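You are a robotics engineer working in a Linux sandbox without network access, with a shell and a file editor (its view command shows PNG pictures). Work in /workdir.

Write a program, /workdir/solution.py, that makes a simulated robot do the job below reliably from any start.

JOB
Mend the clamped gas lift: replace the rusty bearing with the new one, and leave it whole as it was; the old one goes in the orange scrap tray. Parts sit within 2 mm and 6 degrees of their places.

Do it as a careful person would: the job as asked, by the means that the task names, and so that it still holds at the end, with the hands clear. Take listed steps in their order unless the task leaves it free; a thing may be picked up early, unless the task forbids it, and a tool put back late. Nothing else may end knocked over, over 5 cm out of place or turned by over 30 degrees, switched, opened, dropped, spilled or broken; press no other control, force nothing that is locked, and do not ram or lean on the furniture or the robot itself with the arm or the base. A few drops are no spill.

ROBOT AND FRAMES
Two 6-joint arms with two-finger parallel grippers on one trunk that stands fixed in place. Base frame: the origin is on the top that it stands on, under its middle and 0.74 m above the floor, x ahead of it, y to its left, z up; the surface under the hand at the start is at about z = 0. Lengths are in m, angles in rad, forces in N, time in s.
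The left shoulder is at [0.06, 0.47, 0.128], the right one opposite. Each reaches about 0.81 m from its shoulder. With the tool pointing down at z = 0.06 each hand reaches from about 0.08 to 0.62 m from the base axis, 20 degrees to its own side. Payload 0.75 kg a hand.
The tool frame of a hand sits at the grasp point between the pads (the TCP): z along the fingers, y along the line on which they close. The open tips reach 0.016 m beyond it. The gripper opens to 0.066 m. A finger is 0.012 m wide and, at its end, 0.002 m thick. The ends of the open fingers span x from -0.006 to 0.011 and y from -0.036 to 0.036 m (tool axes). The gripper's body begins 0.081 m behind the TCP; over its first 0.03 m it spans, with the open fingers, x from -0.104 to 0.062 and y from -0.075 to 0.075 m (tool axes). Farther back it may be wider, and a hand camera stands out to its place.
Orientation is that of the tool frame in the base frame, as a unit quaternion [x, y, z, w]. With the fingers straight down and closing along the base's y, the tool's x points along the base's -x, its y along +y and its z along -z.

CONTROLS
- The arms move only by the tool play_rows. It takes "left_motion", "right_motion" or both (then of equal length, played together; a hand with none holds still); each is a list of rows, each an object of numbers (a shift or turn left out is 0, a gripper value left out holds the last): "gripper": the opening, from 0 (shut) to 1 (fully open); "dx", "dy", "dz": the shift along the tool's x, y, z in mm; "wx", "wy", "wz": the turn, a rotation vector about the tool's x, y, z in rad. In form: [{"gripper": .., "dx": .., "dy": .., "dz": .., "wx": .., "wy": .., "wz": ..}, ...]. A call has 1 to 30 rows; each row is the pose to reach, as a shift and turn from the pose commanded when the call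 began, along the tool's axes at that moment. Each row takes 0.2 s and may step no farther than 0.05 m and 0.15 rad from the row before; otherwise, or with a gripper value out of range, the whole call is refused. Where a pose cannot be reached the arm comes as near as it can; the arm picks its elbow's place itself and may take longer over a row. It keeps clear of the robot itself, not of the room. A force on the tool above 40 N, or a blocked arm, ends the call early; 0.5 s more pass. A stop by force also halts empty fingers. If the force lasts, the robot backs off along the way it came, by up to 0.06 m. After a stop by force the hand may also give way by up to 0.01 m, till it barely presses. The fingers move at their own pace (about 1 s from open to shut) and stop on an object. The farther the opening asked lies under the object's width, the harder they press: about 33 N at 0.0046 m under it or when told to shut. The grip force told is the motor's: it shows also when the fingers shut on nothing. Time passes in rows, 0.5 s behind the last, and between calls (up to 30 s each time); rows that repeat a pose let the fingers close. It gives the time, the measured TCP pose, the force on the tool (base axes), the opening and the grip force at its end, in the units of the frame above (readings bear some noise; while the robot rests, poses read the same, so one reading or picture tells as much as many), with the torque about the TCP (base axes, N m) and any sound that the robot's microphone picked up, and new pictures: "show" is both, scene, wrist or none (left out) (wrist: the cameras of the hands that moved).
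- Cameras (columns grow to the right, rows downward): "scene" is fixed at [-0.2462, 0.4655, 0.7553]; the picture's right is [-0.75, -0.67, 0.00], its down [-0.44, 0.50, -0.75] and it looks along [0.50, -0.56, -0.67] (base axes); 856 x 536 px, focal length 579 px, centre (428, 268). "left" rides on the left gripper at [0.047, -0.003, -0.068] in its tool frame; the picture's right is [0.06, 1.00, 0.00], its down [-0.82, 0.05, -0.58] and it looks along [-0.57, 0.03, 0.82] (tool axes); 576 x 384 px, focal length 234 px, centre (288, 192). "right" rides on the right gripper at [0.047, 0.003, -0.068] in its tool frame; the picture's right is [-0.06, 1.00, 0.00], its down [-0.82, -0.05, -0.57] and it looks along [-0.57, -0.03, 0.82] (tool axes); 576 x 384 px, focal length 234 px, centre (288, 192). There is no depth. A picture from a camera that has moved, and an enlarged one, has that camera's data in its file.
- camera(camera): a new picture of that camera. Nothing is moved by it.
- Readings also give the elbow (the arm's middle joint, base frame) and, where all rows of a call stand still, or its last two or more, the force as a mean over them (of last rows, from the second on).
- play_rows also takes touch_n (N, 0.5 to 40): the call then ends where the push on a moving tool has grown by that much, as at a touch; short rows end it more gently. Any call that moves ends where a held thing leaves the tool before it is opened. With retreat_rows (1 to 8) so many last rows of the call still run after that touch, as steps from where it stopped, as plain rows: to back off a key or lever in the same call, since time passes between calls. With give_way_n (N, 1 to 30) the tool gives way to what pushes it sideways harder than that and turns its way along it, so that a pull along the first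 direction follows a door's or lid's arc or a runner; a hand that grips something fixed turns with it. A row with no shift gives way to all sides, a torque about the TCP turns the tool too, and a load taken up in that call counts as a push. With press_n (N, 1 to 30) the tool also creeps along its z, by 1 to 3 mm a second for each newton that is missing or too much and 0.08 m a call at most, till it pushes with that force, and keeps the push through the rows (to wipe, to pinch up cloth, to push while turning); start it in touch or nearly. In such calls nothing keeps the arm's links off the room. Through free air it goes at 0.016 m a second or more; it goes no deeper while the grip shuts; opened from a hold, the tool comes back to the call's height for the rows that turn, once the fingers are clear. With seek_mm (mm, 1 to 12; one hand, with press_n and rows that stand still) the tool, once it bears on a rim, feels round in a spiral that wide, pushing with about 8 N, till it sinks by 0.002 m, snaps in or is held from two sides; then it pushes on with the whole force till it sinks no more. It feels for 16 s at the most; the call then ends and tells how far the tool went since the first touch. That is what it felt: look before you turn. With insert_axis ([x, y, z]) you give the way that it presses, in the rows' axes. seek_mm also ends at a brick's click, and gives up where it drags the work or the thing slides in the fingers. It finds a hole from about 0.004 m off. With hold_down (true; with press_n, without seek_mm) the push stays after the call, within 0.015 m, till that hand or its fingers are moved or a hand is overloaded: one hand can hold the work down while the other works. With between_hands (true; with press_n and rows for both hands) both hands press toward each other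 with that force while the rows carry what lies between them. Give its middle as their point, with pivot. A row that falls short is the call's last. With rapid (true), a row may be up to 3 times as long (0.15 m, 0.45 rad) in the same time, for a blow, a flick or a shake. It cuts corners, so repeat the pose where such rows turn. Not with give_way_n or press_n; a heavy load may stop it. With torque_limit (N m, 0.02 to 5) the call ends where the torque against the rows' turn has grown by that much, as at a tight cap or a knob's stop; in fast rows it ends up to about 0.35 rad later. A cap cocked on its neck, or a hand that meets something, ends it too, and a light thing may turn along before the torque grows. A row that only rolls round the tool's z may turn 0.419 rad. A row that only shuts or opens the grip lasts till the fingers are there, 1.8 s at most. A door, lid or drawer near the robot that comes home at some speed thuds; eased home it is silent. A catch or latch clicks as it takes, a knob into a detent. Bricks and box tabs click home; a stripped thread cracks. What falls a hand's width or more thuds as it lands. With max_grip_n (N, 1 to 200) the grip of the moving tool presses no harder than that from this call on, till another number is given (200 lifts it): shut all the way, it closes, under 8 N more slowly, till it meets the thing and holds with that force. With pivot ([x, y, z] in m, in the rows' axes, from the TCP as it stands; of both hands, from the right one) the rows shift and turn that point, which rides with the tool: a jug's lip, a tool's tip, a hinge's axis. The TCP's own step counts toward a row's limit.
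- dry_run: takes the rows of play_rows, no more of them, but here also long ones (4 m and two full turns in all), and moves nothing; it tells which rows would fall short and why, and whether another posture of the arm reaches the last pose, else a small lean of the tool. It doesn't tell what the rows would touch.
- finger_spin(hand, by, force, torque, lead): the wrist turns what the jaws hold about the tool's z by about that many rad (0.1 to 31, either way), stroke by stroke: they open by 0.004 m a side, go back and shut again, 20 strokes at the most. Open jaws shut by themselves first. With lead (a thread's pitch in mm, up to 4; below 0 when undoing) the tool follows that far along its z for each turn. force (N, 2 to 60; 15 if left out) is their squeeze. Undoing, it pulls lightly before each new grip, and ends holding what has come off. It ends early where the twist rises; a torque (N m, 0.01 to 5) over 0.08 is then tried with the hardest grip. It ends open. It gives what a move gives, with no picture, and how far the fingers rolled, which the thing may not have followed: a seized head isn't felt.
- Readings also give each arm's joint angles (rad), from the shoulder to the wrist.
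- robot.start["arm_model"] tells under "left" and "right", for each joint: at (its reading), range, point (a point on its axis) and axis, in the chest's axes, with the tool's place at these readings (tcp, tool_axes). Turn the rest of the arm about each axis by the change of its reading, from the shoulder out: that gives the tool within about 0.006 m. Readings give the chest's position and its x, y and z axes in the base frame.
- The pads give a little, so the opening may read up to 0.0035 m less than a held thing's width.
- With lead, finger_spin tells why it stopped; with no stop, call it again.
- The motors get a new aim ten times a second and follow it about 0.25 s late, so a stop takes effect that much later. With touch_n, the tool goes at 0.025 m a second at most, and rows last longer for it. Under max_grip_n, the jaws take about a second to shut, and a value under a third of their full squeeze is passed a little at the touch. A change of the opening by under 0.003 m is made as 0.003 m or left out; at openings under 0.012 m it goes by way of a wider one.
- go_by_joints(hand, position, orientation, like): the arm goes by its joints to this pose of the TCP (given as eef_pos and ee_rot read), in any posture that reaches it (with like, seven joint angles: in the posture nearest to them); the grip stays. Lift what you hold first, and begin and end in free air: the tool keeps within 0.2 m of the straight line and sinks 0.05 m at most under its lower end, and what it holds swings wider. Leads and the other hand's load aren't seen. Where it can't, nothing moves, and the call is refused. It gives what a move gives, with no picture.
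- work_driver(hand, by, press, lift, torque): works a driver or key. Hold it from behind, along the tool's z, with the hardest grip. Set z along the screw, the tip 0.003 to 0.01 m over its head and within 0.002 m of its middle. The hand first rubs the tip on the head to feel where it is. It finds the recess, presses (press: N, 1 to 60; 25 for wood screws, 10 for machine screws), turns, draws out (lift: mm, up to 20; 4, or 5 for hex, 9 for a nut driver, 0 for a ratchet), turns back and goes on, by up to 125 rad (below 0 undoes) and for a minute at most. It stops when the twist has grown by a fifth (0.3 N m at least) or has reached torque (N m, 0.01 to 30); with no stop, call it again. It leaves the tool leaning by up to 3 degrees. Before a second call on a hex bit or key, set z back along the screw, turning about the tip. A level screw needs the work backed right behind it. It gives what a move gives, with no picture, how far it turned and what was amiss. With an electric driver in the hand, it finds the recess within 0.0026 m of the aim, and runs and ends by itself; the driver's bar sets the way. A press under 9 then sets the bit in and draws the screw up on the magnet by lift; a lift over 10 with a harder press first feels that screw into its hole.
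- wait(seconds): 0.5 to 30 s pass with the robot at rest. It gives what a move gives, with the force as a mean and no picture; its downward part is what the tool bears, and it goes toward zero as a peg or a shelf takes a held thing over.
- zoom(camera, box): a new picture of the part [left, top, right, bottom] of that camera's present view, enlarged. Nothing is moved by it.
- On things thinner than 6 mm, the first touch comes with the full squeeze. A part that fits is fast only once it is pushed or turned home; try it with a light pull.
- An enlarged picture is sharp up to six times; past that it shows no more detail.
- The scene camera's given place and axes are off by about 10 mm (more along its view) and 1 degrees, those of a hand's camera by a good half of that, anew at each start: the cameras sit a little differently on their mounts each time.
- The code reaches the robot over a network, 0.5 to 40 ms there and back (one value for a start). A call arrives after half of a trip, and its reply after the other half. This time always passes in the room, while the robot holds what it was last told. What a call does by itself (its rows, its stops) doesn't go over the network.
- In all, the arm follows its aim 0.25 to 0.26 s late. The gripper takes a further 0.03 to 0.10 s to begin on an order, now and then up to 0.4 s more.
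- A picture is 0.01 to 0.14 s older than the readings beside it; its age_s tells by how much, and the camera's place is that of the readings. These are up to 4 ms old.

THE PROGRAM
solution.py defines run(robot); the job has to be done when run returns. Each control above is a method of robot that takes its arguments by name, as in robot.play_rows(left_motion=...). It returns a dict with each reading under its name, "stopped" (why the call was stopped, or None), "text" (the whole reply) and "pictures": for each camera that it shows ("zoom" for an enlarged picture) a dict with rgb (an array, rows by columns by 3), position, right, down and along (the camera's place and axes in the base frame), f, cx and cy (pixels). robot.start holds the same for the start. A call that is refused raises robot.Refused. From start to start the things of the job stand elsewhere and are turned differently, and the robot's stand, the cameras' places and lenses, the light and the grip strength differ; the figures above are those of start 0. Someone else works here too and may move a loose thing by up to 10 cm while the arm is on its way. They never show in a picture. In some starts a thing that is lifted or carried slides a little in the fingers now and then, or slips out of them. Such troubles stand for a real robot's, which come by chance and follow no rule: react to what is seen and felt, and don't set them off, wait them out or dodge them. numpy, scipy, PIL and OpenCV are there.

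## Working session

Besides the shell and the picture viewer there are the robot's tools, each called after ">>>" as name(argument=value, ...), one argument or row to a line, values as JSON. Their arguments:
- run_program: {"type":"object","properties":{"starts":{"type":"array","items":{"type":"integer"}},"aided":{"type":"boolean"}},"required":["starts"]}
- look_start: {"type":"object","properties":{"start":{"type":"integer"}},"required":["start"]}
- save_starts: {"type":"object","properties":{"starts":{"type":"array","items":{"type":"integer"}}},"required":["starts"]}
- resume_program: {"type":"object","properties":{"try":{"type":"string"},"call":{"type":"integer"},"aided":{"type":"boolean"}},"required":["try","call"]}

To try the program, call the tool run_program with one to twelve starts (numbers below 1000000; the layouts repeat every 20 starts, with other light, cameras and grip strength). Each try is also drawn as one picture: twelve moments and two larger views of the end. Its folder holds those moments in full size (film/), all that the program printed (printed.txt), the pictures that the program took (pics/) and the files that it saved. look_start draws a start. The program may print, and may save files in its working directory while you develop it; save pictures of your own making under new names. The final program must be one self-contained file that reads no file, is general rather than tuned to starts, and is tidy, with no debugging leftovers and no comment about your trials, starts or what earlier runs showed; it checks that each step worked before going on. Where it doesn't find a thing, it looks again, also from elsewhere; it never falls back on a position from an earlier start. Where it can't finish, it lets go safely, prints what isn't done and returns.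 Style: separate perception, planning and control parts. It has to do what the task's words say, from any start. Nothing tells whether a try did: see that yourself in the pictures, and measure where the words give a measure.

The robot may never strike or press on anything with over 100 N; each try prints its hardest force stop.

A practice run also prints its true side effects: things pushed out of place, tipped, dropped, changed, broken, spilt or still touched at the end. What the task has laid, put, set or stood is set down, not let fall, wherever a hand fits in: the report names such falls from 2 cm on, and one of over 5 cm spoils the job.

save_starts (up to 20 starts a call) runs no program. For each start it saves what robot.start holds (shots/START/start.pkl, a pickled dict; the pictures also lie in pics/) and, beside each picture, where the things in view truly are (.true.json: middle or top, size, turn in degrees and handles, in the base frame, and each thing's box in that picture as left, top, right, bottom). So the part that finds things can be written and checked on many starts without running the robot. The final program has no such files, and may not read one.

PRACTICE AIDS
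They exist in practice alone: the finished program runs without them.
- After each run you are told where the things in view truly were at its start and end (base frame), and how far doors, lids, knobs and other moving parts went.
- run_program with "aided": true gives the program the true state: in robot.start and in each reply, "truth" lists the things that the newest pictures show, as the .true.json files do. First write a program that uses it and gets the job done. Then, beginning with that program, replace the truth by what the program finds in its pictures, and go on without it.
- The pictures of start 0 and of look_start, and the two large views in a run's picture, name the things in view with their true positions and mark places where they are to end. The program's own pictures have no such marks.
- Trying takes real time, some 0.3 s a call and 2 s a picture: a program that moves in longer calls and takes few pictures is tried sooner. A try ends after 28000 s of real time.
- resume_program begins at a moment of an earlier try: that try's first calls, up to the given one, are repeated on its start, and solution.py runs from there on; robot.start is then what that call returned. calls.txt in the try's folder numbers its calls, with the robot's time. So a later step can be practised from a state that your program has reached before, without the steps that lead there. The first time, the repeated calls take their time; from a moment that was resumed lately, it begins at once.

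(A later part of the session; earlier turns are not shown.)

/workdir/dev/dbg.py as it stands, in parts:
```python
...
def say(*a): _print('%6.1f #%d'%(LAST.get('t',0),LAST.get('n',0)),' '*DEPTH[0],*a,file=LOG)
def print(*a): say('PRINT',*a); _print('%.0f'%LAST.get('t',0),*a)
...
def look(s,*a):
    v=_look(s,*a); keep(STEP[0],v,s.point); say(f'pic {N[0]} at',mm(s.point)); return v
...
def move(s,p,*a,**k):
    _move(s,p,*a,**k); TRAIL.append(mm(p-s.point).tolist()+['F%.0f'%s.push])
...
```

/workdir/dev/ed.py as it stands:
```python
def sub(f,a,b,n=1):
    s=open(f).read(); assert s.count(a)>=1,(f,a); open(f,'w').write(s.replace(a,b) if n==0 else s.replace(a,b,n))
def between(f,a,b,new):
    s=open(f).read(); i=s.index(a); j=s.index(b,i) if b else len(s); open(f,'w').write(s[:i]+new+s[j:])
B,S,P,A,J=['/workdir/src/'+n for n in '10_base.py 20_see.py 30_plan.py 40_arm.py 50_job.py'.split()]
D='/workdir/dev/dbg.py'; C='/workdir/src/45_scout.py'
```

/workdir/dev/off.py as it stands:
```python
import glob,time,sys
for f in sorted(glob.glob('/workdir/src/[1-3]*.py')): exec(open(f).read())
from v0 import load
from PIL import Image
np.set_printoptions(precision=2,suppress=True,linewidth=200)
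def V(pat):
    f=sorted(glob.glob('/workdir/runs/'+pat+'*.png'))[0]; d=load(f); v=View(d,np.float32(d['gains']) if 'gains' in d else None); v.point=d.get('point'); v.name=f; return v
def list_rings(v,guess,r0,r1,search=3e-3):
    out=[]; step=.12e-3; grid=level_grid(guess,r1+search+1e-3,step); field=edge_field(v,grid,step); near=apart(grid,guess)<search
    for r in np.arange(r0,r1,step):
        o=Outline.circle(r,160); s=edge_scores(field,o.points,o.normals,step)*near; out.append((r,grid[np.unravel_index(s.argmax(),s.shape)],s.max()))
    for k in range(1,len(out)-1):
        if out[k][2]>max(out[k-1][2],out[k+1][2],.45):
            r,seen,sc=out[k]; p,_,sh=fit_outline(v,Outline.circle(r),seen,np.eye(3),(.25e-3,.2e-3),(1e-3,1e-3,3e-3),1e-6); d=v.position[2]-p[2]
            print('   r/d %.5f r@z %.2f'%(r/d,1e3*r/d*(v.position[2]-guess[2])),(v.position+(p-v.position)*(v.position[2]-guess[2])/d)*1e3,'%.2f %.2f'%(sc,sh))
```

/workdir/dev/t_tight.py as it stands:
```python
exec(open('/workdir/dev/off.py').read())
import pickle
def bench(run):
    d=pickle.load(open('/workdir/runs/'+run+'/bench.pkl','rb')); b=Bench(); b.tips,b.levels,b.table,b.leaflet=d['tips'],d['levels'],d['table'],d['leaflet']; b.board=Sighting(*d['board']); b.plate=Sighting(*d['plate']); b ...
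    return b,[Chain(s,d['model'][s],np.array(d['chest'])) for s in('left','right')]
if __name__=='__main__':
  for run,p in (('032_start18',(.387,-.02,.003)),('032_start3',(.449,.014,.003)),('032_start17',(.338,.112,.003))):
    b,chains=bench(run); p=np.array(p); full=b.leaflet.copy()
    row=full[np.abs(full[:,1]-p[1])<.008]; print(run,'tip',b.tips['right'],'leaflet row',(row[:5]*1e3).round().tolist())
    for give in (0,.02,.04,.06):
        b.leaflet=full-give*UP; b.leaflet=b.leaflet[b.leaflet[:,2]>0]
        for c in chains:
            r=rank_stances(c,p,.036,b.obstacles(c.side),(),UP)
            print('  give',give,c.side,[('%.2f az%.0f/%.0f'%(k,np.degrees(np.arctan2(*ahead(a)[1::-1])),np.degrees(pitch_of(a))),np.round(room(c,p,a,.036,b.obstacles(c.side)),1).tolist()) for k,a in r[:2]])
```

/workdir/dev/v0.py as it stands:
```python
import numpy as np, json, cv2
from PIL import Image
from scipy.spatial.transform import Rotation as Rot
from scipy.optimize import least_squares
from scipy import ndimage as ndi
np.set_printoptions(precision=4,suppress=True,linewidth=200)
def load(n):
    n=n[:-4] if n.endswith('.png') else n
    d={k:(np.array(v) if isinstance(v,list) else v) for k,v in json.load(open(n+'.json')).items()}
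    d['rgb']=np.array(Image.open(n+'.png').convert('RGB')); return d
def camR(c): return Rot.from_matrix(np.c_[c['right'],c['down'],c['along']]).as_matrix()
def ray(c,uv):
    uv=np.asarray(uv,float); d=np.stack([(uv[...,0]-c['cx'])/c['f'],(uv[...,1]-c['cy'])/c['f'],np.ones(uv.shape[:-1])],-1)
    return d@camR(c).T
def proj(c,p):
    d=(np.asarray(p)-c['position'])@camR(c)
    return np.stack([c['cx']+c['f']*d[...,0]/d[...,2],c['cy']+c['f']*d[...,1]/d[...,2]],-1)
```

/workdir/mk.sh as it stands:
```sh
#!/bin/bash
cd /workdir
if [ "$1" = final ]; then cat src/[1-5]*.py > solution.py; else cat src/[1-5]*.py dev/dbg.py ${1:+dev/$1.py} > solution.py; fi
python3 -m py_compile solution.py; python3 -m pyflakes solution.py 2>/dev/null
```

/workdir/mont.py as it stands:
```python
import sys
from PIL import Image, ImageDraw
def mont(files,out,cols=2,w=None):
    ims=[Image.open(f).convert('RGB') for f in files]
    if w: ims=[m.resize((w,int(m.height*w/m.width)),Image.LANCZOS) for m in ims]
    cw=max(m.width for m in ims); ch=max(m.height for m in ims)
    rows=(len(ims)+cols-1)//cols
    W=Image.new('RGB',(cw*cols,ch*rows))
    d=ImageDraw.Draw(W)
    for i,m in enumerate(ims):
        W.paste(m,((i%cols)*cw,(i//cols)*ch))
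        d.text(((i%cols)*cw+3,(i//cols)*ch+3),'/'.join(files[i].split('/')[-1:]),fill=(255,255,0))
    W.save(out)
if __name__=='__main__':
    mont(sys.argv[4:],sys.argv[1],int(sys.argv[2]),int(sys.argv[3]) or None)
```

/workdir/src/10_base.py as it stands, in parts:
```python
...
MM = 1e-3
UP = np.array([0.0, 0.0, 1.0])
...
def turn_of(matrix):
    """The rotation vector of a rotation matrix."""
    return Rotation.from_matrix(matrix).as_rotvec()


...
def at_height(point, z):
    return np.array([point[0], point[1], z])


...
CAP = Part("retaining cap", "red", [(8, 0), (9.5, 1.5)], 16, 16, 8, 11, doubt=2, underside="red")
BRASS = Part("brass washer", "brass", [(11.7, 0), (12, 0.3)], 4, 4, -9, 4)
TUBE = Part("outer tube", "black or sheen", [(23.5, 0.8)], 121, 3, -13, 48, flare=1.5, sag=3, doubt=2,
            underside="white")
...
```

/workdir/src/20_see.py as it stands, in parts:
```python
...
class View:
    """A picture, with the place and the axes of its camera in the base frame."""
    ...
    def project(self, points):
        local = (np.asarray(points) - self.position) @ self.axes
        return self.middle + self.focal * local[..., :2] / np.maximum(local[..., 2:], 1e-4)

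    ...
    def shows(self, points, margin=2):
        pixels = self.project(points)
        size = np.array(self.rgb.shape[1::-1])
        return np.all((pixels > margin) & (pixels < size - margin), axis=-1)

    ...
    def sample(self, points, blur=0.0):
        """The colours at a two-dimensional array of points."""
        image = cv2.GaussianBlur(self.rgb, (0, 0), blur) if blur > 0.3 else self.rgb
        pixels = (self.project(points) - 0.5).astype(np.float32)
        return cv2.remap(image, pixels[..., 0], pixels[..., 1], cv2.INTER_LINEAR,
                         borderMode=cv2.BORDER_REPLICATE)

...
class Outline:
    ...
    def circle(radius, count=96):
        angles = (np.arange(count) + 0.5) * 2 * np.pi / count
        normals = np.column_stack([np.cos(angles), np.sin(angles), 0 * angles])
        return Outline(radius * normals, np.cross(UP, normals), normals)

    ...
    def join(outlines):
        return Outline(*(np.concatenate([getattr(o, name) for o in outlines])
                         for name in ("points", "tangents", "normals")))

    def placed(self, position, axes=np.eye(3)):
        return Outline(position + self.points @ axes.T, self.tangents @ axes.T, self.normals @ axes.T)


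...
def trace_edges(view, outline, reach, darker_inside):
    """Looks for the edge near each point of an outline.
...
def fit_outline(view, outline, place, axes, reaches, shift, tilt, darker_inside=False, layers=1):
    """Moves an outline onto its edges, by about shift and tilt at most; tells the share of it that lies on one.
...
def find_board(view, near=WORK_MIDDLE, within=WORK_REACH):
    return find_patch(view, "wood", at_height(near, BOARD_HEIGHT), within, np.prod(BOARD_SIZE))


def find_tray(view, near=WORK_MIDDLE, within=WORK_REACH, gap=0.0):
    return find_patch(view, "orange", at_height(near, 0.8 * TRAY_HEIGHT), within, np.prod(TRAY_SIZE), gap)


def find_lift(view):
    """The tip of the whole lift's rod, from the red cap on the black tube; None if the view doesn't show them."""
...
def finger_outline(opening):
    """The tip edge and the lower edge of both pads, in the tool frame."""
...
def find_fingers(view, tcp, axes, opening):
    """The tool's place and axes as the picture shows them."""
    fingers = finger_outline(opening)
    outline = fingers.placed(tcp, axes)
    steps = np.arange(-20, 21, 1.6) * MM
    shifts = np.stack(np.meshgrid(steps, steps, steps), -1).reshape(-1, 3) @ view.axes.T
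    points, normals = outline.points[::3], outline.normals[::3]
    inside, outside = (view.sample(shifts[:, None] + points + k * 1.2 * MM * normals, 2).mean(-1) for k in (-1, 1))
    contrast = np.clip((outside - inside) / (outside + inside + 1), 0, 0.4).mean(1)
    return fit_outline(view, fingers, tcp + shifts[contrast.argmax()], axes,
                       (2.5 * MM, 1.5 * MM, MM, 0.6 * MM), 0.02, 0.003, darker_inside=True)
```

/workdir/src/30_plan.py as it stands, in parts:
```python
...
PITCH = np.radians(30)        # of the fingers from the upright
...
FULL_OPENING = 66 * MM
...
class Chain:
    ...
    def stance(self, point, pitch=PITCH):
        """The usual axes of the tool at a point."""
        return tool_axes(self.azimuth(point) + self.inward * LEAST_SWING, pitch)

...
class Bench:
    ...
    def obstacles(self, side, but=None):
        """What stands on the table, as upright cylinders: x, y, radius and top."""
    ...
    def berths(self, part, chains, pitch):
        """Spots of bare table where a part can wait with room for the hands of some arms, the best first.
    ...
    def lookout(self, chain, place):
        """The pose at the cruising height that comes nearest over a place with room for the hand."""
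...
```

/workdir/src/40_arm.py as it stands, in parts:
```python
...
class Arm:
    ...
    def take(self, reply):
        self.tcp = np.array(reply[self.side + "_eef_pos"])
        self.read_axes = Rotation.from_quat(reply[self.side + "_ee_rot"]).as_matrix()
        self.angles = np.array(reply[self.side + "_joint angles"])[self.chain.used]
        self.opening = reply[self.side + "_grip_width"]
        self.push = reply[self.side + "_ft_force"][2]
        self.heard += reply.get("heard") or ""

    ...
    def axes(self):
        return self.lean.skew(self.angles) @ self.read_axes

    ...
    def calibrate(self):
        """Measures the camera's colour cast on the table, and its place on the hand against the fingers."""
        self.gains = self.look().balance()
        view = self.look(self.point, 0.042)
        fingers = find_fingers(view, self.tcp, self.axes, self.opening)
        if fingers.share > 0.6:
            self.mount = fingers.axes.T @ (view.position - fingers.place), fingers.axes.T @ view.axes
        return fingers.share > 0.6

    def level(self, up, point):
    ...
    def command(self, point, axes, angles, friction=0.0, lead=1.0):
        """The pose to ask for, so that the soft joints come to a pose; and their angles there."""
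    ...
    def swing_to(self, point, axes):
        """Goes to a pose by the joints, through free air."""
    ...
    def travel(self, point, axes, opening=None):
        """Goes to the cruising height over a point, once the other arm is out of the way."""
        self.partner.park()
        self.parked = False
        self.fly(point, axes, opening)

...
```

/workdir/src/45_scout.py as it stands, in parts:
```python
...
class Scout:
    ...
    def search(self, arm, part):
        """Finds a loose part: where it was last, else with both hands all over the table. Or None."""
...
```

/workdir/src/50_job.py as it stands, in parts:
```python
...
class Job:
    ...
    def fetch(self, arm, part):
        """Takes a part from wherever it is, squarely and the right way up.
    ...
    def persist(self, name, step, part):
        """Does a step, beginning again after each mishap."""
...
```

```bash
cd /workdir; P=runs/039_start220/pics; ls $P | grep png | sed -n 17,26p | tr '\n' ' '; python3 mont.py m.png 2 576 $P/004_zoom.png $P/025_right.png $P/026_zoom.png $P/029_zoom.png
```

```text
023_left.png 029_right.png 030_zoom.png 032_right.png 033_zoom.png 035_right.png 036_zoom.png 040_left.png 041_zoom.png 044_zoom.png Traceback (most recent call last):
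  File "/workdir/mont.py", line 15, in <module>
    mont(sys.argv[4:],sys.argv[1],int(sys.argv[2]),int(sys.argv[3]) or None)
    ~~~~^^^^^^^^^^^^^^^^^^^^^^^^^^^^^^^^^^^^^^^^^^^^^^^^^^^^^^^^^^^^^^^^^^^^
  File "/workdir/mont.py", line 4, in mont
    ims=[Image.open(f).convert('RGB') for f in files]
         ~~~~~~~~~~^^^
    fp = builtins.open(filename, "rb")
FileNotFoundError: [Errno 2] No such file or directory: 'runs/039_start220/pics/025_right.png'
```

View /workdir/m.png

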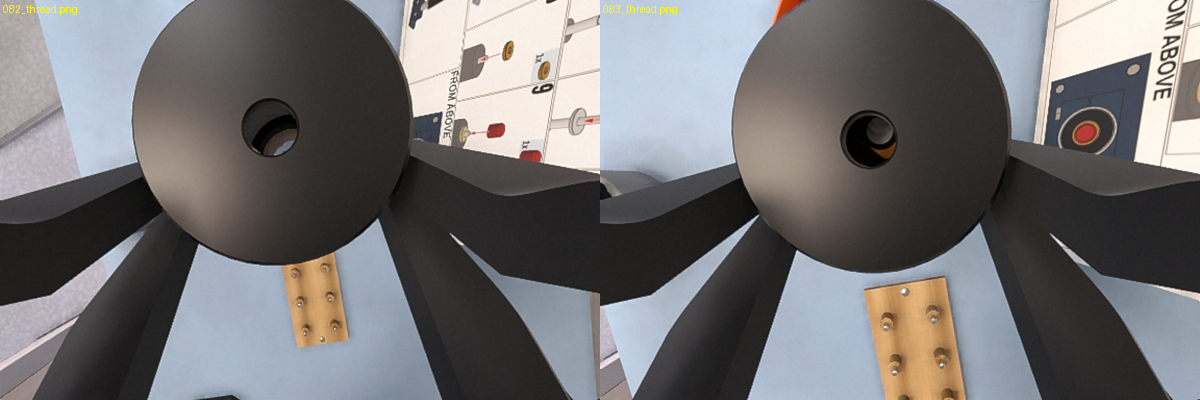

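```bash
cd /workdir; P=runs/039_start220/pics; python3 mont.py m.png 2 500 $P/004_zoom.png $P/029_right.png $P/030_zoom.png $P/033_zoom.png; cat $P/030_zoom.json | tr -d ' \n' | cut -c1-600
```

```text
{"position":[0.3655,-0.4726,0.2197],"right":[0.2882,-0.957,-0.0325],"down":[-0.9529,-0.29,0.0889],"along":[-0.0944,0.0054,-0.9955],"f":451.6,"cx":286.9,"cy":216.5,"age_s":0.025}
```

View /workdir/m.png

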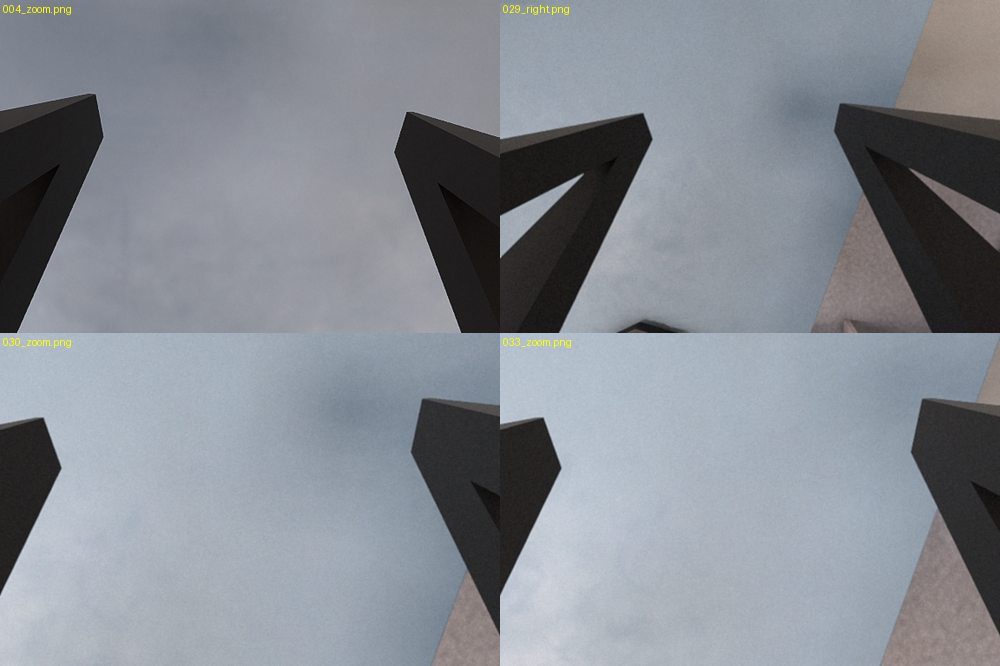

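>>> save_starts(
  starts=[220],
)

```text
shots/220: start.pkl, pics/000_scene.true.json, pics/000_right.true.json, pics/000_left.true.json
```

```bash
cd /workdir; cat > dev/t_fing.py <<'E'
exec(open('/workdir/dev/off.py').read())
import pickle
st=pickle.load(open('/workdir/shots/220/start.pkl','rb'))
def told(st,side):
    v=View(st['pictures'][side]); R=Rotation.from_quat(st[side+'_ee_rot']).as_matrix(); t=np.array(st[side+'_eef_pos'])
    return R.T@(v.position-t),R.T@v.axes
if __name__=='__main__':
  for side,n in (('left','004'),('right','030'),('right','033'),('right','036')):
    m=told(st,side); v=V('039_start220/pics/'+n); R=v.axes@m[1].T; t=v.position-R@m[0]
    f=find_fingers(v,t,R,st[side+'_grip_width'])
    print(side,m[0]*1e3,'shift',R.T@(f.place-t)*1e3,'turn',np.degrees(turn_of(R.T@f.axes)),f.share)
    o=finger_outline(st[side+'_grip_width']).placed(f.place,f.axes); ok,_,g=trace_edges(v,o,2e-3,True); print(' '.join('%.1f'%(x*1e3) if a else '-' for a,x in zip(ok[::3],g[::3])))
E
python3 dev/t_fing.py; grep -h find_fingers runs/03[58]_*/log.txt | sed 's/.*sh //; s/>//' | sort | uniq -c | tr '\n' ' ' | sed 's/  */ /g'
```

```text
left [ 46.54  -3.37 -68.67] shift [ 8.24 -0.42 -4.68] turn [ 0.    0.16 -0.02] 1.0
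0.1 0.0 0.0 0.0 -0.0 -0.0 -0.0 0.1 0.0 0.0 0.0 -0.0 -0.0 -0.1 -0.1 0.0 0.0 0.0 -0.0 0.0 -0.0 -0.0 -0.2 -0.1 -0.1 -0.0 0.0 0.1 0.1 0.2
right [ 47.19   2.91 -68.03] shift [ 16.3   -4.48 -11.51] turn [0.04 0.02 0.03] 0.45454545454545453
-0.1 -0.0 -0.0 0.0 0.0 0.0 0.0 0.4 0.2 0.2 0.1 -0.0 -0.1 -0.3 -0.4 - - - - - - - - 0.0 - - - - - -
right [ 47.19   2.91 -68.03] shift [ 16.53  -4.31 -11.75] turn [ 0.08  0.03 -0.03] 0.4431818181818182
-0.1 -0.0 -0.0 -0.0 0.0 0.0 0.0 0.3 0.2 0.1 0.0 -0.1 -0.2 -0.3 -0.4 - - - - - -0.2 - - - 1.7 - - -1.4 0.1 -
right [ 47.19   2.91 -68.03] shift [ 15.74  -5.1  -10.42] turn [0.03 0.02 0.04] 0.4659090909090909
-0.1 -0.0 -0.0 0.0 0.0 0.0 0.0 0.4 0.3 0.2 0.1 -0.0 -0.1 -0.3 -0.3 - - 0.0 - - - - -1.7 - - - - - - 0.2
 2 0.92 1 0.93 3 0.94 1 0.98 41 1.00 
```

```bash
cd /workdir; cat > dev/t_fing2.py <<'E'
exec(open('/workdir/dev/t_fing.py').read().split("if __name__")[0])
side='right'; m=told(st,side); v=V('039_start220/pics/030'); R=v.axes@m[1].T; t=v.position-R@m[0]
fingers=finger_outline(st[side+'_grip_width']); outline=fingers.placed(t,R); print(st[side+'_grip_width'])
steps=np.arange(-26,27,1.6)*MM
shifts=np.stack(np.meshgrid(steps,steps,steps),-1).reshape(-1,3)@v.axes.T
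points,normals=outline.points[::3],outline.normals[::3]
inside,outside=(v.sample(shifts[:,None]+points+k*1.2*MM*normals,2).mean(-1) for k in(-1,1)) if len(shifts)<32000 else (np.concatenate([v.sample(s[:,None]+points+k*1.2*MM*normals,2).mean(-1) for s in np.array_split(shifts,3)]) for k in(-1,1))
c=np.clip((outside-inside)/(outside+inside+1),0,.4).mean(1)
for i in np.argsort(-c)[:8]:
    f=fit_outline(v,fingers,t+shifts[i],R,(2.5*MM,1.5*MM,MM,.6*MM),.02,.003,darker_inside=True)
    print('%.3f'%c[i],shifts[i]@v.axes*1e3,'->',(f.place-t)@v.axes*1e3,'%.2f'%f.share, v.shows(outline.points+shifts[i]).mean())
from PIL import ImageDraw
im=Image.fromarray(v.rgb.astype('u1')); d=ImageDraw.Draw(im)
for s,col in ((0*UP,'red'),(shifts[c.argmax()],'yellow')):
    for p in v.project(outline.points+s): d.ellipse([*(p-1),*(p+1)],fill=col)
im.save('/workdir/m.png')
E
python3 dev/t_fing2.py
```

```text
0.0659
0.400 [ -3.6  -5.2 -24.4] -> [ -3.1   -5.63 -23.54] 0.89 0.9772727272727273
0.383 [ -3.6  -5.2 -22.8] -> [ -3.1   -5.63 -23.54] 0.90 1.0
0.364 [ -3.6  -6.8 -22.8] -> [ -3.1   -5.63 -23.54] 0.90 1.0
0.358 [ -3.6  -6.8 -24.4] -> [ -3.1   -5.63 -23.54] 0.89 0.9772727272727273
0.345 [ -3.6  -3.6 -24.4] -> [ -3.1   -5.63 -23.54] 0.89 0.9772727272727273
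0.311 [ -3.6  -3.6 -26. ] -> [ -3.1   -5.63 -23.54] 0.89 0.9545454545454546
0.307 [ -3.6  -2.  -26. ] -> [ -3.1   -5.63 -23.54] 0.89 0.9545454545454546
0.295 [ -3.6  -6.8 -21.2] -> [ -3.1   -5.63 -23.54] 0.90 1.0
```

View /workdir/m.png

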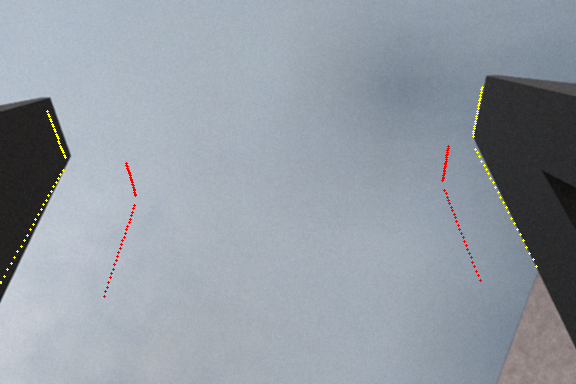

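```bash
cd /workdir; python3 - <<'E'
import sys; sys.path.insert(0,'/workdir/dev')
from ed import *
sub(S,"""    steps = np.arange(-20, 21, 1.6) * MM
    shifts = np.stack(np.meshgrid(steps, steps, steps), -1).reshape(-1, 3) @ view.axes.T
""","""    across, along = np.arange(-20, 21, 1.6) * MM, np.arange(-40, 41, 2) * MM
    shifts = np.stack(np.meshgrid(across, across, along), -1).reshape(-1, 3) @ view.axes.T
""")
sub(A,"""        view = self.look(self.point, 0.042)
        fingers = find_fingers(view, self.tcp, self.axes, self.opening)
        if fingers.share > 0.6:
            self.mount = fingers.axes.T @ (view.position - fingers.place), fingers.axes.T @ view.axes
        return fingers.share > 0.6
""","""        for half in (0.07, 0.042):
            view = self.look(self.point, half)
            fingers = find_fingers(view, self.tcp, self.axes, self.opening)
            if fingers.share < 0.6:
                return False
            self.mount = fingers.axes.T @ (view.position - fingers.place), fingers.axes.T @ view.axes
        return True
""")
E
df -h /workdir | tail -1; du -sh runs shots
```

```text
/dev/vda        252G   15G   68G  18% /
13G	runs
81M	shots
```

>>> save_starts(
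  starts=[300,301,302,303,304,305,306,307,308,309,310,311,312,313,314,315,316,317,318,319],
)

```text
shots/300: start.pkl, pics/000_scene.true.json, pics/000_right.true.json, pics/000_left.true.json
shots/301: start.pkl, pics/000_scene.true.json, pics/000_right.true.json, pics/000_left.true.json
shots/302: start.pkl, pics/000_scene.true.json, pics/000_right.true.json, pics/000_left.true.json
shots/303: start.pkl, pics/000_scene.true.json, pics/000_right.true.json, pics/000_left.true.json
shots/304: start.pkl, pics/000_scene.true.json, pics/000_right.true.json, pics/000_left.true.json
shots/305: start.pkl, pics/000_scene.true.json, pics/000_right.true.json, pics/000_left.true.json
shots/306: start.pkl, pics/000_scene.true.json, pics/000_right.true.json, pics/000_left.true.json
shots/307: start.pkl, pics/000_scene.true.json, pics/000_right.true.json, pics/000_left.true.json
shots/308: start.pkl, pics/000_scene.true.json, pics/000_right.true.json, pics/000_left.true.json
shots/309: start.pkl, pics/000_scene.true.json, pics/000_right.true.json, pics/000_left.true.json
shots/310: start.pkl, pics/000_scene.true.json, pics/000_right.true.json, pics/000_left.true.json
shots/311: start.pkl, pics/000_scene.true.json, pics/000_right.true.json, pics/000_left.true.json
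shots/312: start.pkl, pics/000_scene.true.json, pics/000_right.true.json, pics/000_left.true.json
shots/313: start.pkl, pics/000_scene.true.json, pics/000_right.true.json, pics/000_left.true.json
shots/314: start.pkl, pics/000_scene.true.json, pics/000_right.true.json, pics/000_left.true.json
shots/315: start.pkl, pics/000_scene.true.json, pics/000_right.true.json, pics/000_left.true.json
shots/316: start.pkl, pics/000_scene.true.json, pics/000_right.true.json, pics/000_left.true.json
shots/317: start.pkl, pics/000_scene.true.json, pics/000_right.true.json, pics/000_left.true.json
shots/318: start.pkl, pics/000_scene.true.json, pics/000_right.true.json, pics/000_left.true.json
shots/319: start.pkl, pics/000_scene.true.json, pics/000_right.true.json, pics/000_left.true.json
```

>>> save_starts(
  starts=[320,321,322,323,324,325,326,327,328,329,330,331,332,333,334,335,336,337,338,339],
)

```text
shots/320: start.pkl, pics/000_scene.true.json, pics/000_right.true.json, pics/000_left.true.json
shots/321: start.pkl, pics/000_scene.true.json, pics/000_right.true.json, pics/000_left.true.json
shots/322: start.pkl, pics/000_scene.true.json, pics/000_right.true.json, pics/000_left.true.json
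shots/323: start.pkl, pics/000_scene.true.json, pics/000_right.true.json, pics/000_left.true.json
shots/324: start.pkl, pics/000_scene.true.json, pics/000_right.true.json, pics/000_left.true.json
shots/325: start.pkl, pics/000_scene.true.json, pics/000_right.true.json, pics/000_left.true.json
shots/326: start.pkl, pics/000_scene.true.json, pics/000_right.true.json, pics/000_left.true.json
shots/327: start.pkl, pics/000_scene.true.json, pics/000_right.true.json, pics/000_left.true.json
shots/328: start.pkl, pics/000_scene.true.json, pics/000_right.true.json, pics/000_left.true.json
shots/329: start.pkl, pics/000_scene.true.json, pics/000_right.true.json, pics/000_left.true.json
shots/330: start.pkl, pics/000_scene.true.json, pics/000_right.true.json, pics/000_left.true.json
shots/331: start.pkl, pics/000_scene.true.json, pics/000_right.true.json, pics/000_left.true.json
shots/332: start.pkl, pics/000_scene.true.json, pics/000_right.true.json, pics/000_left.true.json
shots/333: start.pkl, pics/000_scene.true.json, pics/000_right.true.json, pics/000_left.true.json
shots/334: start.pkl, pics/000_scene.true.json, pics/000_right.true.json, pics/000_left.true.json
shots/335: start.pkl, pics/000_scene.true.json, pics/000_right.true.json, pics/000_left.true.json
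shots/336: start.pkl, pics/000_scene.true.json, pics/000_right.true.json, pics/000_left.true.json
shots/337: start.pkl, pics/000_scene.true.json, pics/000_right.true.json, pics/000_left.true.json
shots/338: start.pkl, pics/000_scene.true.json, pics/000_right.true.json, pics/000_left.true.json
shots/339: start.pkl, pics/000_scene.true.json, pics/000_right.true.json, pics/000_left.true.json
```

>>> save_starts(
  starts=[340,341,342,343,344,345,346,347,348,349,350,351,352,353,354,355,356,357,358,359],
)

```text
shots/340: start.pkl, pics/000_scene.true.json, pics/000_right.true.json, pics/000_left.true.json
shots/341: start.pkl, pics/000_scene.true.json, pics/000_right.true.json, pics/000_left.true.json
shots/342: start.pkl, pics/000_scene.true.json, pics/000_right.true.json, pics/000_left.true.json
shots/343: start.pkl, pics/000_scene.true.json, pics/000_right.true.json, pics/000_left.true.json
shots/344: start.pkl, pics/000_scene.true.json, pics/000_right.true.json, pics/000_left.true.json
shots/345: start.pkl, pics/000_scene.true.json, pics/000_right.true.json, pics/000_left.true.json
shots/346: start.pkl, pics/000_scene.true.json, pics/000_right.true.json, pics/000_left.true.json
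shots/347: start.pkl, pics/000_scene.true.json, pics/000_right.true.json, pics/000_left.true.json
shots/348: start.pkl, pics/000_scene.true.json, pics/000_right.true.json, pics/000_left.true.json
shots/349: start.pkl, pics/000_scene.true.json, pics/000_right.true.json, pics/000_left.true.json
shots/350: start.pkl, pics/000_scene.true.json, pics/000_right.true.json, pics/000_left.true.json
shots/351: start.pkl, pics/000_scene.true.json, pics/000_right.true.json, pics/000_left.true.json
shots/352: start.pkl, pics/000_scene.true.json, pics/000_right.true.json, pics/000_left.true.json
shots/353: start.pkl, pics/000_scene.true.json, pics/000_right.true.json, pics/000_left.true.json
shots/354: start.pkl, pics/000_scene.true.json, pics/000_right.true.json, pics/000_left.true.json
shots/355: start.pkl, pics/000_scene.true.json, pics/000_right.true.json, pics/000_left.true.json
shots/356: start.pkl, pics/000_scene.true.json, pics/000_right.true.json, pics/000_left.true.json
shots/357: start.pkl, pics/000_scene.true.json, pics/000_right.true.json, pics/000_left.true.json
shots/358: start.pkl, pics/000_scene.true.json, pics/000_right.true.json, pics/000_left.true.json
shots/359: start.pkl, pics/000_scene.true.json, pics/000_right.true.json, pics/000_left.true.json
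```

>>> save_starts(
  starts=[360,361,362,363,364,365,366,367,368,369,370,371,372,373,374,375,376,377,378,379],
)

```text
shots/360: start.pkl, pics/000_scene.true.json, pics/000_right.true.json, pics/000_left.true.json
shots/361: start.pkl, pics/000_scene.true.json, pics/000_right.true.json, pics/000_left.true.json
shots/362: start.pkl, pics/000_scene.true.json, pics/000_right.true.json, pics/000_left.true.json
shots/363: start.pkl, pics/000_scene.true.json, pics/000_right.true.json, pics/000_left.true.json
shots/364: start.pkl, pics/000_scene.true.json, pics/000_right.true.json, pics/000_left.true.json
shots/365: start.pkl, pics/000_scene.true.json, pics/000_right.true.json, pics/000_left.true.json
shots/366: start.pkl, pics/000_scene.true.json, pics/000_right.true.json, pics/000_left.true.json
shots/367: start.pkl, pics/000_scene.true.json, pics/000_right.true.json, pics/000_left.true.json
shots/368: start.pkl, pics/000_scene.true.json, pics/000_right.true.json, pics/000_left.true.json
shots/369: start.pkl, pics/000_scene.true.json, pics/000_right.true.json, pics/000_left.true.json
shots/370: start.pkl, pics/000_scene.true.json, pics/000_right.true.json, pics/000_left.true.json
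shots/371: start.pkl, pics/000_scene.true.json, pics/000_right.true.json, pics/000_left.true.json
shots/372: start.pkl, pics/000_scene.true.json, pics/000_right.true.json, pics/000_left.true.json
shots/373: start.pkl, pics/000_scene.true.json, pics/000_right.true.json, pics/000_left.true.json
shots/374: start.pkl, pics/000_scene.true.json, pics/000_right.true.json, pics/000_left.true.json
shots/375: start.pkl, pics/000_scene.true.json, pics/000_right.true.json, pics/000_left.true.json
shots/376: start.pkl, pics/000_scene.true.json, pics/000_right.true.json, pics/000_left.true.json
shots/377: start.pkl, pics/000_scene.true.json, pics/000_right.true.json, pics/000_left.true.json
shots/378: start.pkl, pics/000_scene.true.json, pics/000_right.true.json, pics/000_left.true.json
shots/379: start.pkl, pics/000_scene.true.json, pics/000_right.true.json, pics/000_left.true.json
```

```bash
cd /workdir; cat > dev/t_mounts.py <<'E'
exec(open('/workdir/dev/t_fing.py').read().split("if __name__")[0])
rows=[]
for f in sorted(glob.glob('/workdir/shots/*/start.pkl')):
    s=pickle.load(open(f,'rb')); n=int(f.split('/')[-2])
    for side in('left','right'):
        v=View(s['pictures'][side]); R=Rotation.from_quat(s[side+'_ee_rot']).as_matrix(); t=np.array(s[side+'_eef_pos'])
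        g=find_fingers(v,t,R,s[side+'_grip_width'])
        rows.append((n,side=='right',*((g.place-t)@v.axes*1e3),g.share,v.focal,np.median(v.rgb),np.percentile(v.rgb,95)))
    sc=View(s['pictures']['scene'])
    if not find_lift(sc) or not find_board(sc) or not find_tray(sc): print(n,'scene misses',[k for k,fn in(('lift',find_lift),('board',find_board),('tray',find_tray)) if not fn(sc)],end='; ')
r=np.array(rows); np.save('/workdir/dev/mounts.npy',r); ok=r[:,5]>.6
print('\n',len(r),'ok',ok.sum(),'std',r[ok,2:5].std(0),'f',r[:,6].min(),r[:,6].max())
for k,name in((2,'x'),(3,'y'),(4,'along'),(7,'median')):
    o=r[ok][np.argsort(r[ok,k])]; print(name,[('%d%s'%(a[0],'LR'[int(a[1])]),round(float(a[k]))) for a in (*o[:4],*o[-4:])])
print('bad',[('%d%s'%(a[0],'LR'[int(a[1])]),round(float(a[5]),2)) for a in r[~ok]])
E
time python3 dev/t_mounts.py
```

```text
11 scene misses ['board']; 14 scene misses ['board']; 301 scene misses ['tray']; 308 scene misses ['tray']; 345 scene misses ['tray']; 364 scene misses ['board']; 
 202 ok 202 std [3.79 3.82 7.86] f 233.9 233.9
x [('335L', -10), ('324L', -8), ('353L', -7), ('330L', -7), ('361L', 9), ('379L', 9), ('345L', 10), ('345R', 10)]
y [('349R', -11), ('359L', -11), ('324R', -10), ('307L', -10), ('377L', 6), ('334R', 6), ('373L', 6), ('358L', 8)]
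along [('220R', -24), ('335L', -20), ('315L', -20), ('12L', -19), ('348R', 14), ('365R', 14), ('2L', 16), ('373L', 21)]
median [('353R', 123), ('332R', 132), ('357L', 133), ('0R', 134), ('354L', 209), ('302L', 215), ('330L', 223), ('4L', 231)]
bad []
real	0m42.338s
user	0m39.962s
sys	0m3.367s
```

View /workdir/runs/039_start218/film.png

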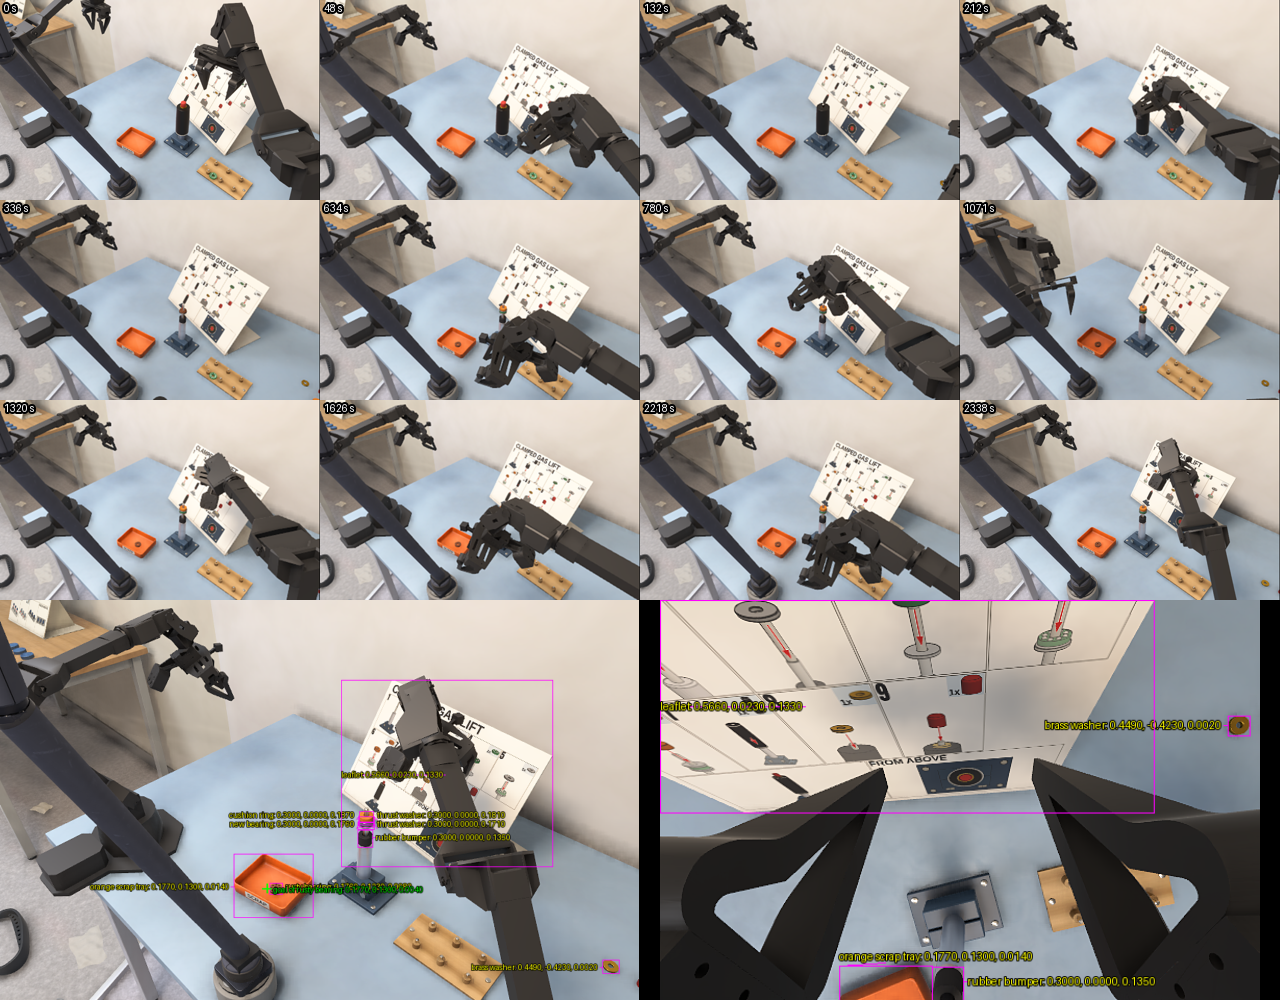

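```bash
cd /workdir; cat > dev/pics.py <<'E'
import glob,json,sys
run,a,b=sys.argv[1],int(sys.argv[2]),int(sys.argv[3]); last=None; out=[]
fs=sorted(glob.glob(f'/workdir/runs/{run}/pics/*.json'),key=lambda f:int(f.split('/')[-1].split('_')[0]))
for f in fs:
    n=f.split('/')[-1][:-5]; k=int(n.split('_')[0])
    if a<=k<=b and 'true' not in n:
        p=[round(x*1e3) for x in json.load(open(f))['position']]
        if last is None or max(abs(x-y) for x,y in zip(p,last))>4: out.append(f'{k}{n.split("_")[1][0]}{p}'.replace(' ',''))
        last=p
print(' '.join(out), len(fs))
E
python3 dev/pics.py 039_start218 400 1100 | cut -c1-1500; awk '$2>600 && $2<700' runs/039_start218/calls.txt | awk '{printf "%s:%s:%s ",$1,$2,substr($4,1,1)}' | cut -c1-700
```

```text
402z[399,-469,120] 421z[295,4,350] 426z[296,3,315] 438z[297,4,302] 440z[16,-161,348] 445z[8,-162,276] 448z[6,-162,231] 467z[297,4,317] 469z[15,-162,348] 522z[9,-105,348] 575z[16,-168,349] 628z[219,-212,349] 681z[190,17,348] 734z[348,-375,350] 787z[337,-528,348] 840z[442,-142,349] 893z[425,-291,348] 945z[330,-612,347] 998z[261,-670,348] 1051z[562,-466,349] 2313
404:601.5:p 405:603.5:p 406:605.4:p 407:607.3:p 408:608.5:p 409:609.6:p 410:610.7:p 411:611.9:p 412:613.6:p 413:615.8:p 414:617.7:p 415:618.5:g 416:620.2:p 417:621.3:p 418:625.6:p 419:626.9:p 420:627.0:z 421:631.6:p 422:631.6:z 423:631.9:z 424:632.1:z 425:632.3:z 426:633.6:z 427:633.8:z 428:634.1:z 429:635.3:z 430:635.5:z 431:635.6:z 432:637.0:z 433:637.1:z 434:637.3:z 435:639.2:z 436:639.3:z 437:639.5:z 438:641.4:z 439:641.5:z 440:641.7:z 441:643.6:z 442:643.8:z 443:644.0:z 444:645.9:z 445:646.0:z 446:646.2:z 447:650.2:p 448:650.2:z 449:650.5:z 450:650.7:z 451:650.9:z 452:652.1:z 453:652.3:z 454:652.5:z 455:653.7:z 456:653.9:z 457:654.1:z 458:655.4:z 459:655.5:z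 460:655.7:z 461:657.0:z 462:
```

```bash
cd /workdir; P=runs/039_start218/pics; python3 mont.py m.png 3 400 $P/44[058]*.png $P/469*.png $P/522*.png $P/575*.png; python3 dev/pics.py 039_start218 1100 3000 | tr ' ' '\n' | grep -v ",3[45][0-9]\]" | tr '\n' ' ' | cut -c1-900
```

```text
1435z[400,-72,199] 1440z[402,-56,129] 2164z[430,-68,207] 2168z[437,-46,143] 2845z[460,-69,221] 2854z[465,-51,145] 2313 
```

View /workdir/m.png

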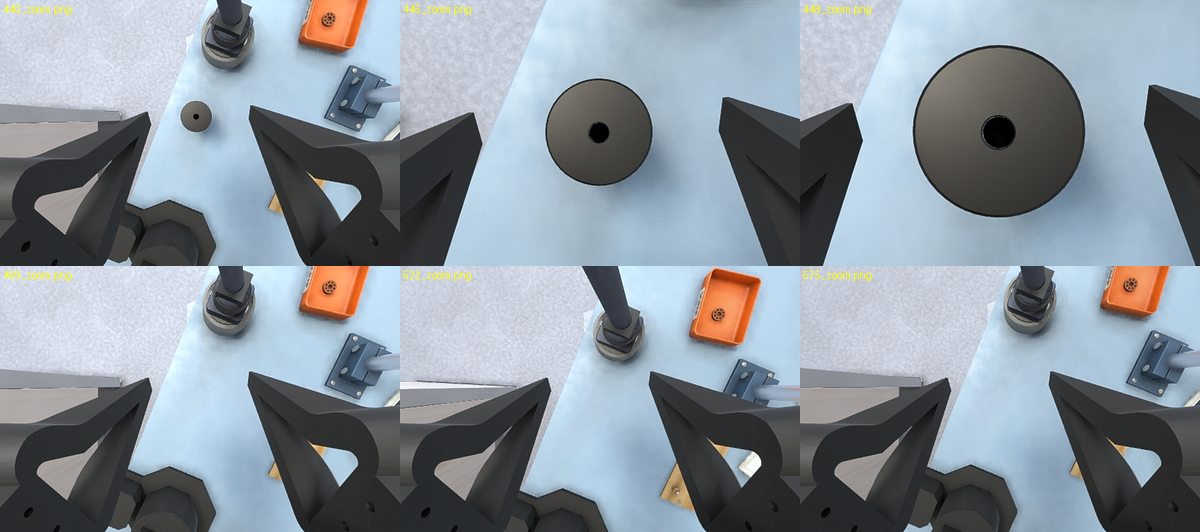

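```bash
cd /workdir; cat > dev/t_maps.py <<'E'
exec(open('/workdir/dev/t_tight.py').read().split("if __name__")[0])
def draw(b,chains,marks=()):
    grid,bare=b.table; im=np.where(bare[...,None],np.uint8([170,190,210]),np.uint8([255,255,255])).copy()
    px=lambda p:tuple(np.round((np.array(p[:2])-grid[0,0,:2])/.005).astype(int).tolist())
    for x,y,r,top in b.obstacles('right'): cv2.circle(im,px((x,y)),max(int(r/.005),0),(60,60,60) if top>.05 else (200,130,0),-1)
    for c in chains: cv2.circle(im,px(c.shoulder),3,(0,0,255),-1); cv2.circle(im,px(c.shoulder),56,(0,0,255),1)
    for p,col in marks: cv2.circle(im,px(p),5,col,-1)
    for x in np.arange(0,.9,.1):
        for y in np.arange(-.6,.7,.1): im[px((x,y))[::-1]]=0
    return im.transpose(1,0,2)[::-1,::-1][20:-40]
if __name__=='__main__':
    ims=[]
    for n in (100,101,102,103,104,107,108,109):
        b,ch=bench('038_start%d'%n); ims.append(draw(b,ch,[(next(b.berths(TUBE,[ch[1]],PITCH)),(255,0,0))]))
    Image.fromarray(np.vstack([np.hstack(ims[:4]),np.hstack(ims[4:])])).save('/workdir/m.png')
E
python3 dev/t_maps.py; cat dev/falls.py | head -30; python3 dev/falls.py 2>/dev/null | grep tube | cut -c1-170 | head -14
```

```text
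import glob,re,sys,numpy as np
n=0
for f in sorted(sum([glob.glob('/workdir/runs/%s_start*/log.txt'%r) for r in sys.argv[1].split(',')],[])):
    L=open(f).read().split('\n'); run=f.split('/')[3]; n+=1; ctx=''; lift=None
    for i,l in enumerate(L):
        m=re.search(r'T outer tube \[(.*?)\]',l)
        if m and lift is None: lift=np.array(m[1].split(','),float)
        m=re.search(r'(TAKE_OFF|PICK_UP|LAY_ASIDE|THREAD|SET_DOWN|APPROACH_TRAY)',l)
        if m: ctx=m[1]
        if 'PRINT' in l and ('slipped' in l or 'squarely' in l) and not any('DROPPED' in k for k in L[i-4:i]):
            name=next((re.search('RECOVER (.*)',k)[1] for k in L[i:i+3] if 'RECOVER' in k),'?')
            end=None
            for k in L[i+1:i+90]:
                m=re.search(r'search +-> <\[(.*?)\] tilt ([\d.]+)',k)
                if m: end=np.array(m[1].split(),float); tilt=m[2]; break
                if 'TAKE_OFF' in k or 'LAY_ASIDE' in k: break
            print(run,l.split()[0],ctx,name,'sq' if 'squarely' in l else '', 'on rod/held' if end is None else ((end-[*lift[:2]*1e3,0]).round(),tilt))
print(n)
```

View /workdir/m.png

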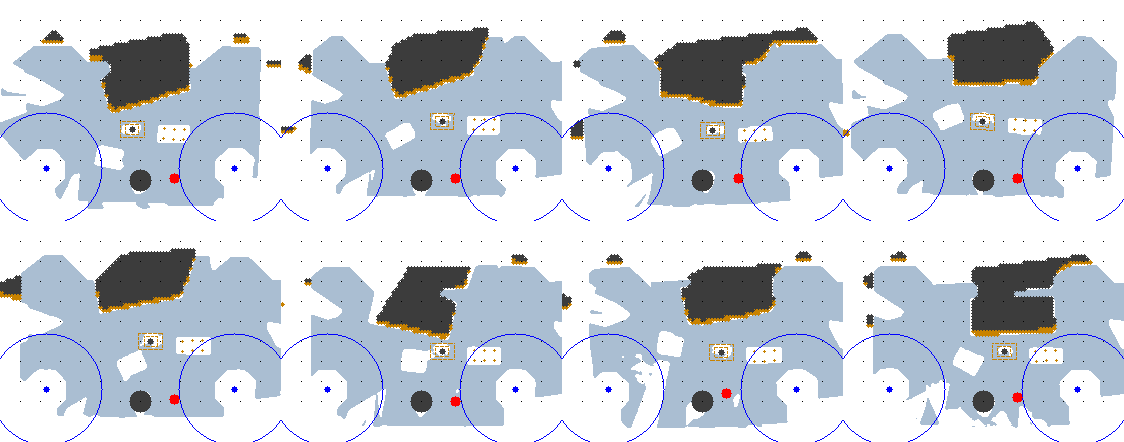

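```bash
cd /workdir; cat dev/e14.py | head -30 | cut -c1-200; cat > dev/tubefalls.py <<'E'
import glob,re,numpy as np
for f in sorted(glob.glob('/workdir/runs/0[2-4]*/log.txt')):
    L=open(f).read().split('\n'); last=None
    for i,l in enumerate(L):
        m=re.search(r'T outer tube \[(.*?)\] tilt (\d+)',l)
        if m:
            p=np.array(m[1].split(','),float)
            if last is not None and int(m[2])>60 and last[1]<30 and last[0][2]>.1: print(f.split('/')[3],l.split()[0],last[0],'->',p,'%.2f'%np.linalg.norm((p-last[0])[:2]))
            last=(p,int(m[2]))
E
python3 dev/tubefalls.py
```

```text
DROP={}
_follow=Arm.follow
def follow(s,path,*a,**k):
    if s.load in DROP and len(path)>8:
        n=int(DROP.pop(s.load)*len(path))+1
        _follow(s,path[:n],*a,**k); part=s.load; s.load=None
        s.play([s.commanded]*6,part.opening+.01); s.load=part; say('DROPPED',part.name,mm(s.point))
        s.play([s.commanded]*8,0)
    _follow(s,path,*a,**k)
Arm.follow=follow
def _run(robot):
    job=Job(robot); job.persist('survey',job.survey,None)
    rng=np.random.default_rng(int(job.bench.tips['right'][0]*1e6))
    for part in (CAP,TUBE,RING): DROP[part]=rng.uniform(.3,.9)
    for part in COVERS[:4]:
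        try: job.persist('take off '+part.name[:4],job.remove,part); print('ok',part.name)
        except Failure as f: job.give_up(); print('FAIL',part.name,f)
022_start11 145.6 [ 0.249 -0.111  0.287] -> [ 0.002 -0.164  0.025] 0.25
022_start15 148.4 [ 0.251 -0.113  0.299] -> [-0.296 -0.216 -0.715] 0.56
022_start19 166.0 [ 0.206 -0.034  0.279] -> [0.167 0.066 0.025] 0.11
022_start3 156.0 [ 0.251 -0.018  0.283] -> [ 0.274 -0.477  0.025] 0.46
022_start5 160.3 [ 0.278 -0.071  0.252] -> [ 0.102 -0.067  0.025] 0.18
022_start8 152.1 [ 0.225 -0.109  0.287] -> [ 0.113 -0.105  0.025] 0.11
```

```bash
cd /workdir; cat > dev/e22.py <<'E'


def _run(robot):
    job=Job(robot); job.persist('survey',job.survey,None); R,L=job.right,job.left; b=job.bench
    _pr=globals()['print']; globals()['print']=lambda *a:say('PRINT',*a)
    for part in (CAP,BRASS): job.persist('x',job.remove,part)
    out=[]
    for k,(z0,z1) in enumerate(((.2,.3),(.3,.3),(.09,.13))):
        try:
            job.persist('x',lambda p:job.fetch(R,p),TUBE)
            spot=np.array([.36,-.36,0.]); axes=R.chain.stance(spot); R.travel(spot,axes); R.move(at_height(spot,z0),axes)
            goal=at_height(spot,z1)+(np.array([-.05,.1,0]) if z0==z1 else 0)
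            poses=[R.command(p,a,R.angles)[0] for p,a in R.steps((R.point,axes),(goal,axes),.02)]
            rows=R.rows(poses); rows[2]['gripper']=.85; R.load=None
            r=robot.play_rows(right_motion=rows); R.take(r); R.commanded=R.tcp,R.read_axes; R.swing_to(R.point+.0*UP,R.axes); at=R.point
            robot.wait(seconds=8); b.loose[TUBE]=at_height(at,.05)
            R.travel(*b.lookout(R.chain,at),FULL_OPENING)
            t=[t for c in('right','scene') for t in robot.camera(camera=c)['truth'] if t['name']=='outer tube']
            out.append((z1,((np.array(t[0]['centre'])-at)[:2]*100).round().tolist(),t[0]['tilt']) if t else (z1,None))
            if not t: break
        except (Failure,Mishap) as f: out.append(str(f)); break
    _pr(out)
E
./mk.sh e22
```

```text
(no output)
```

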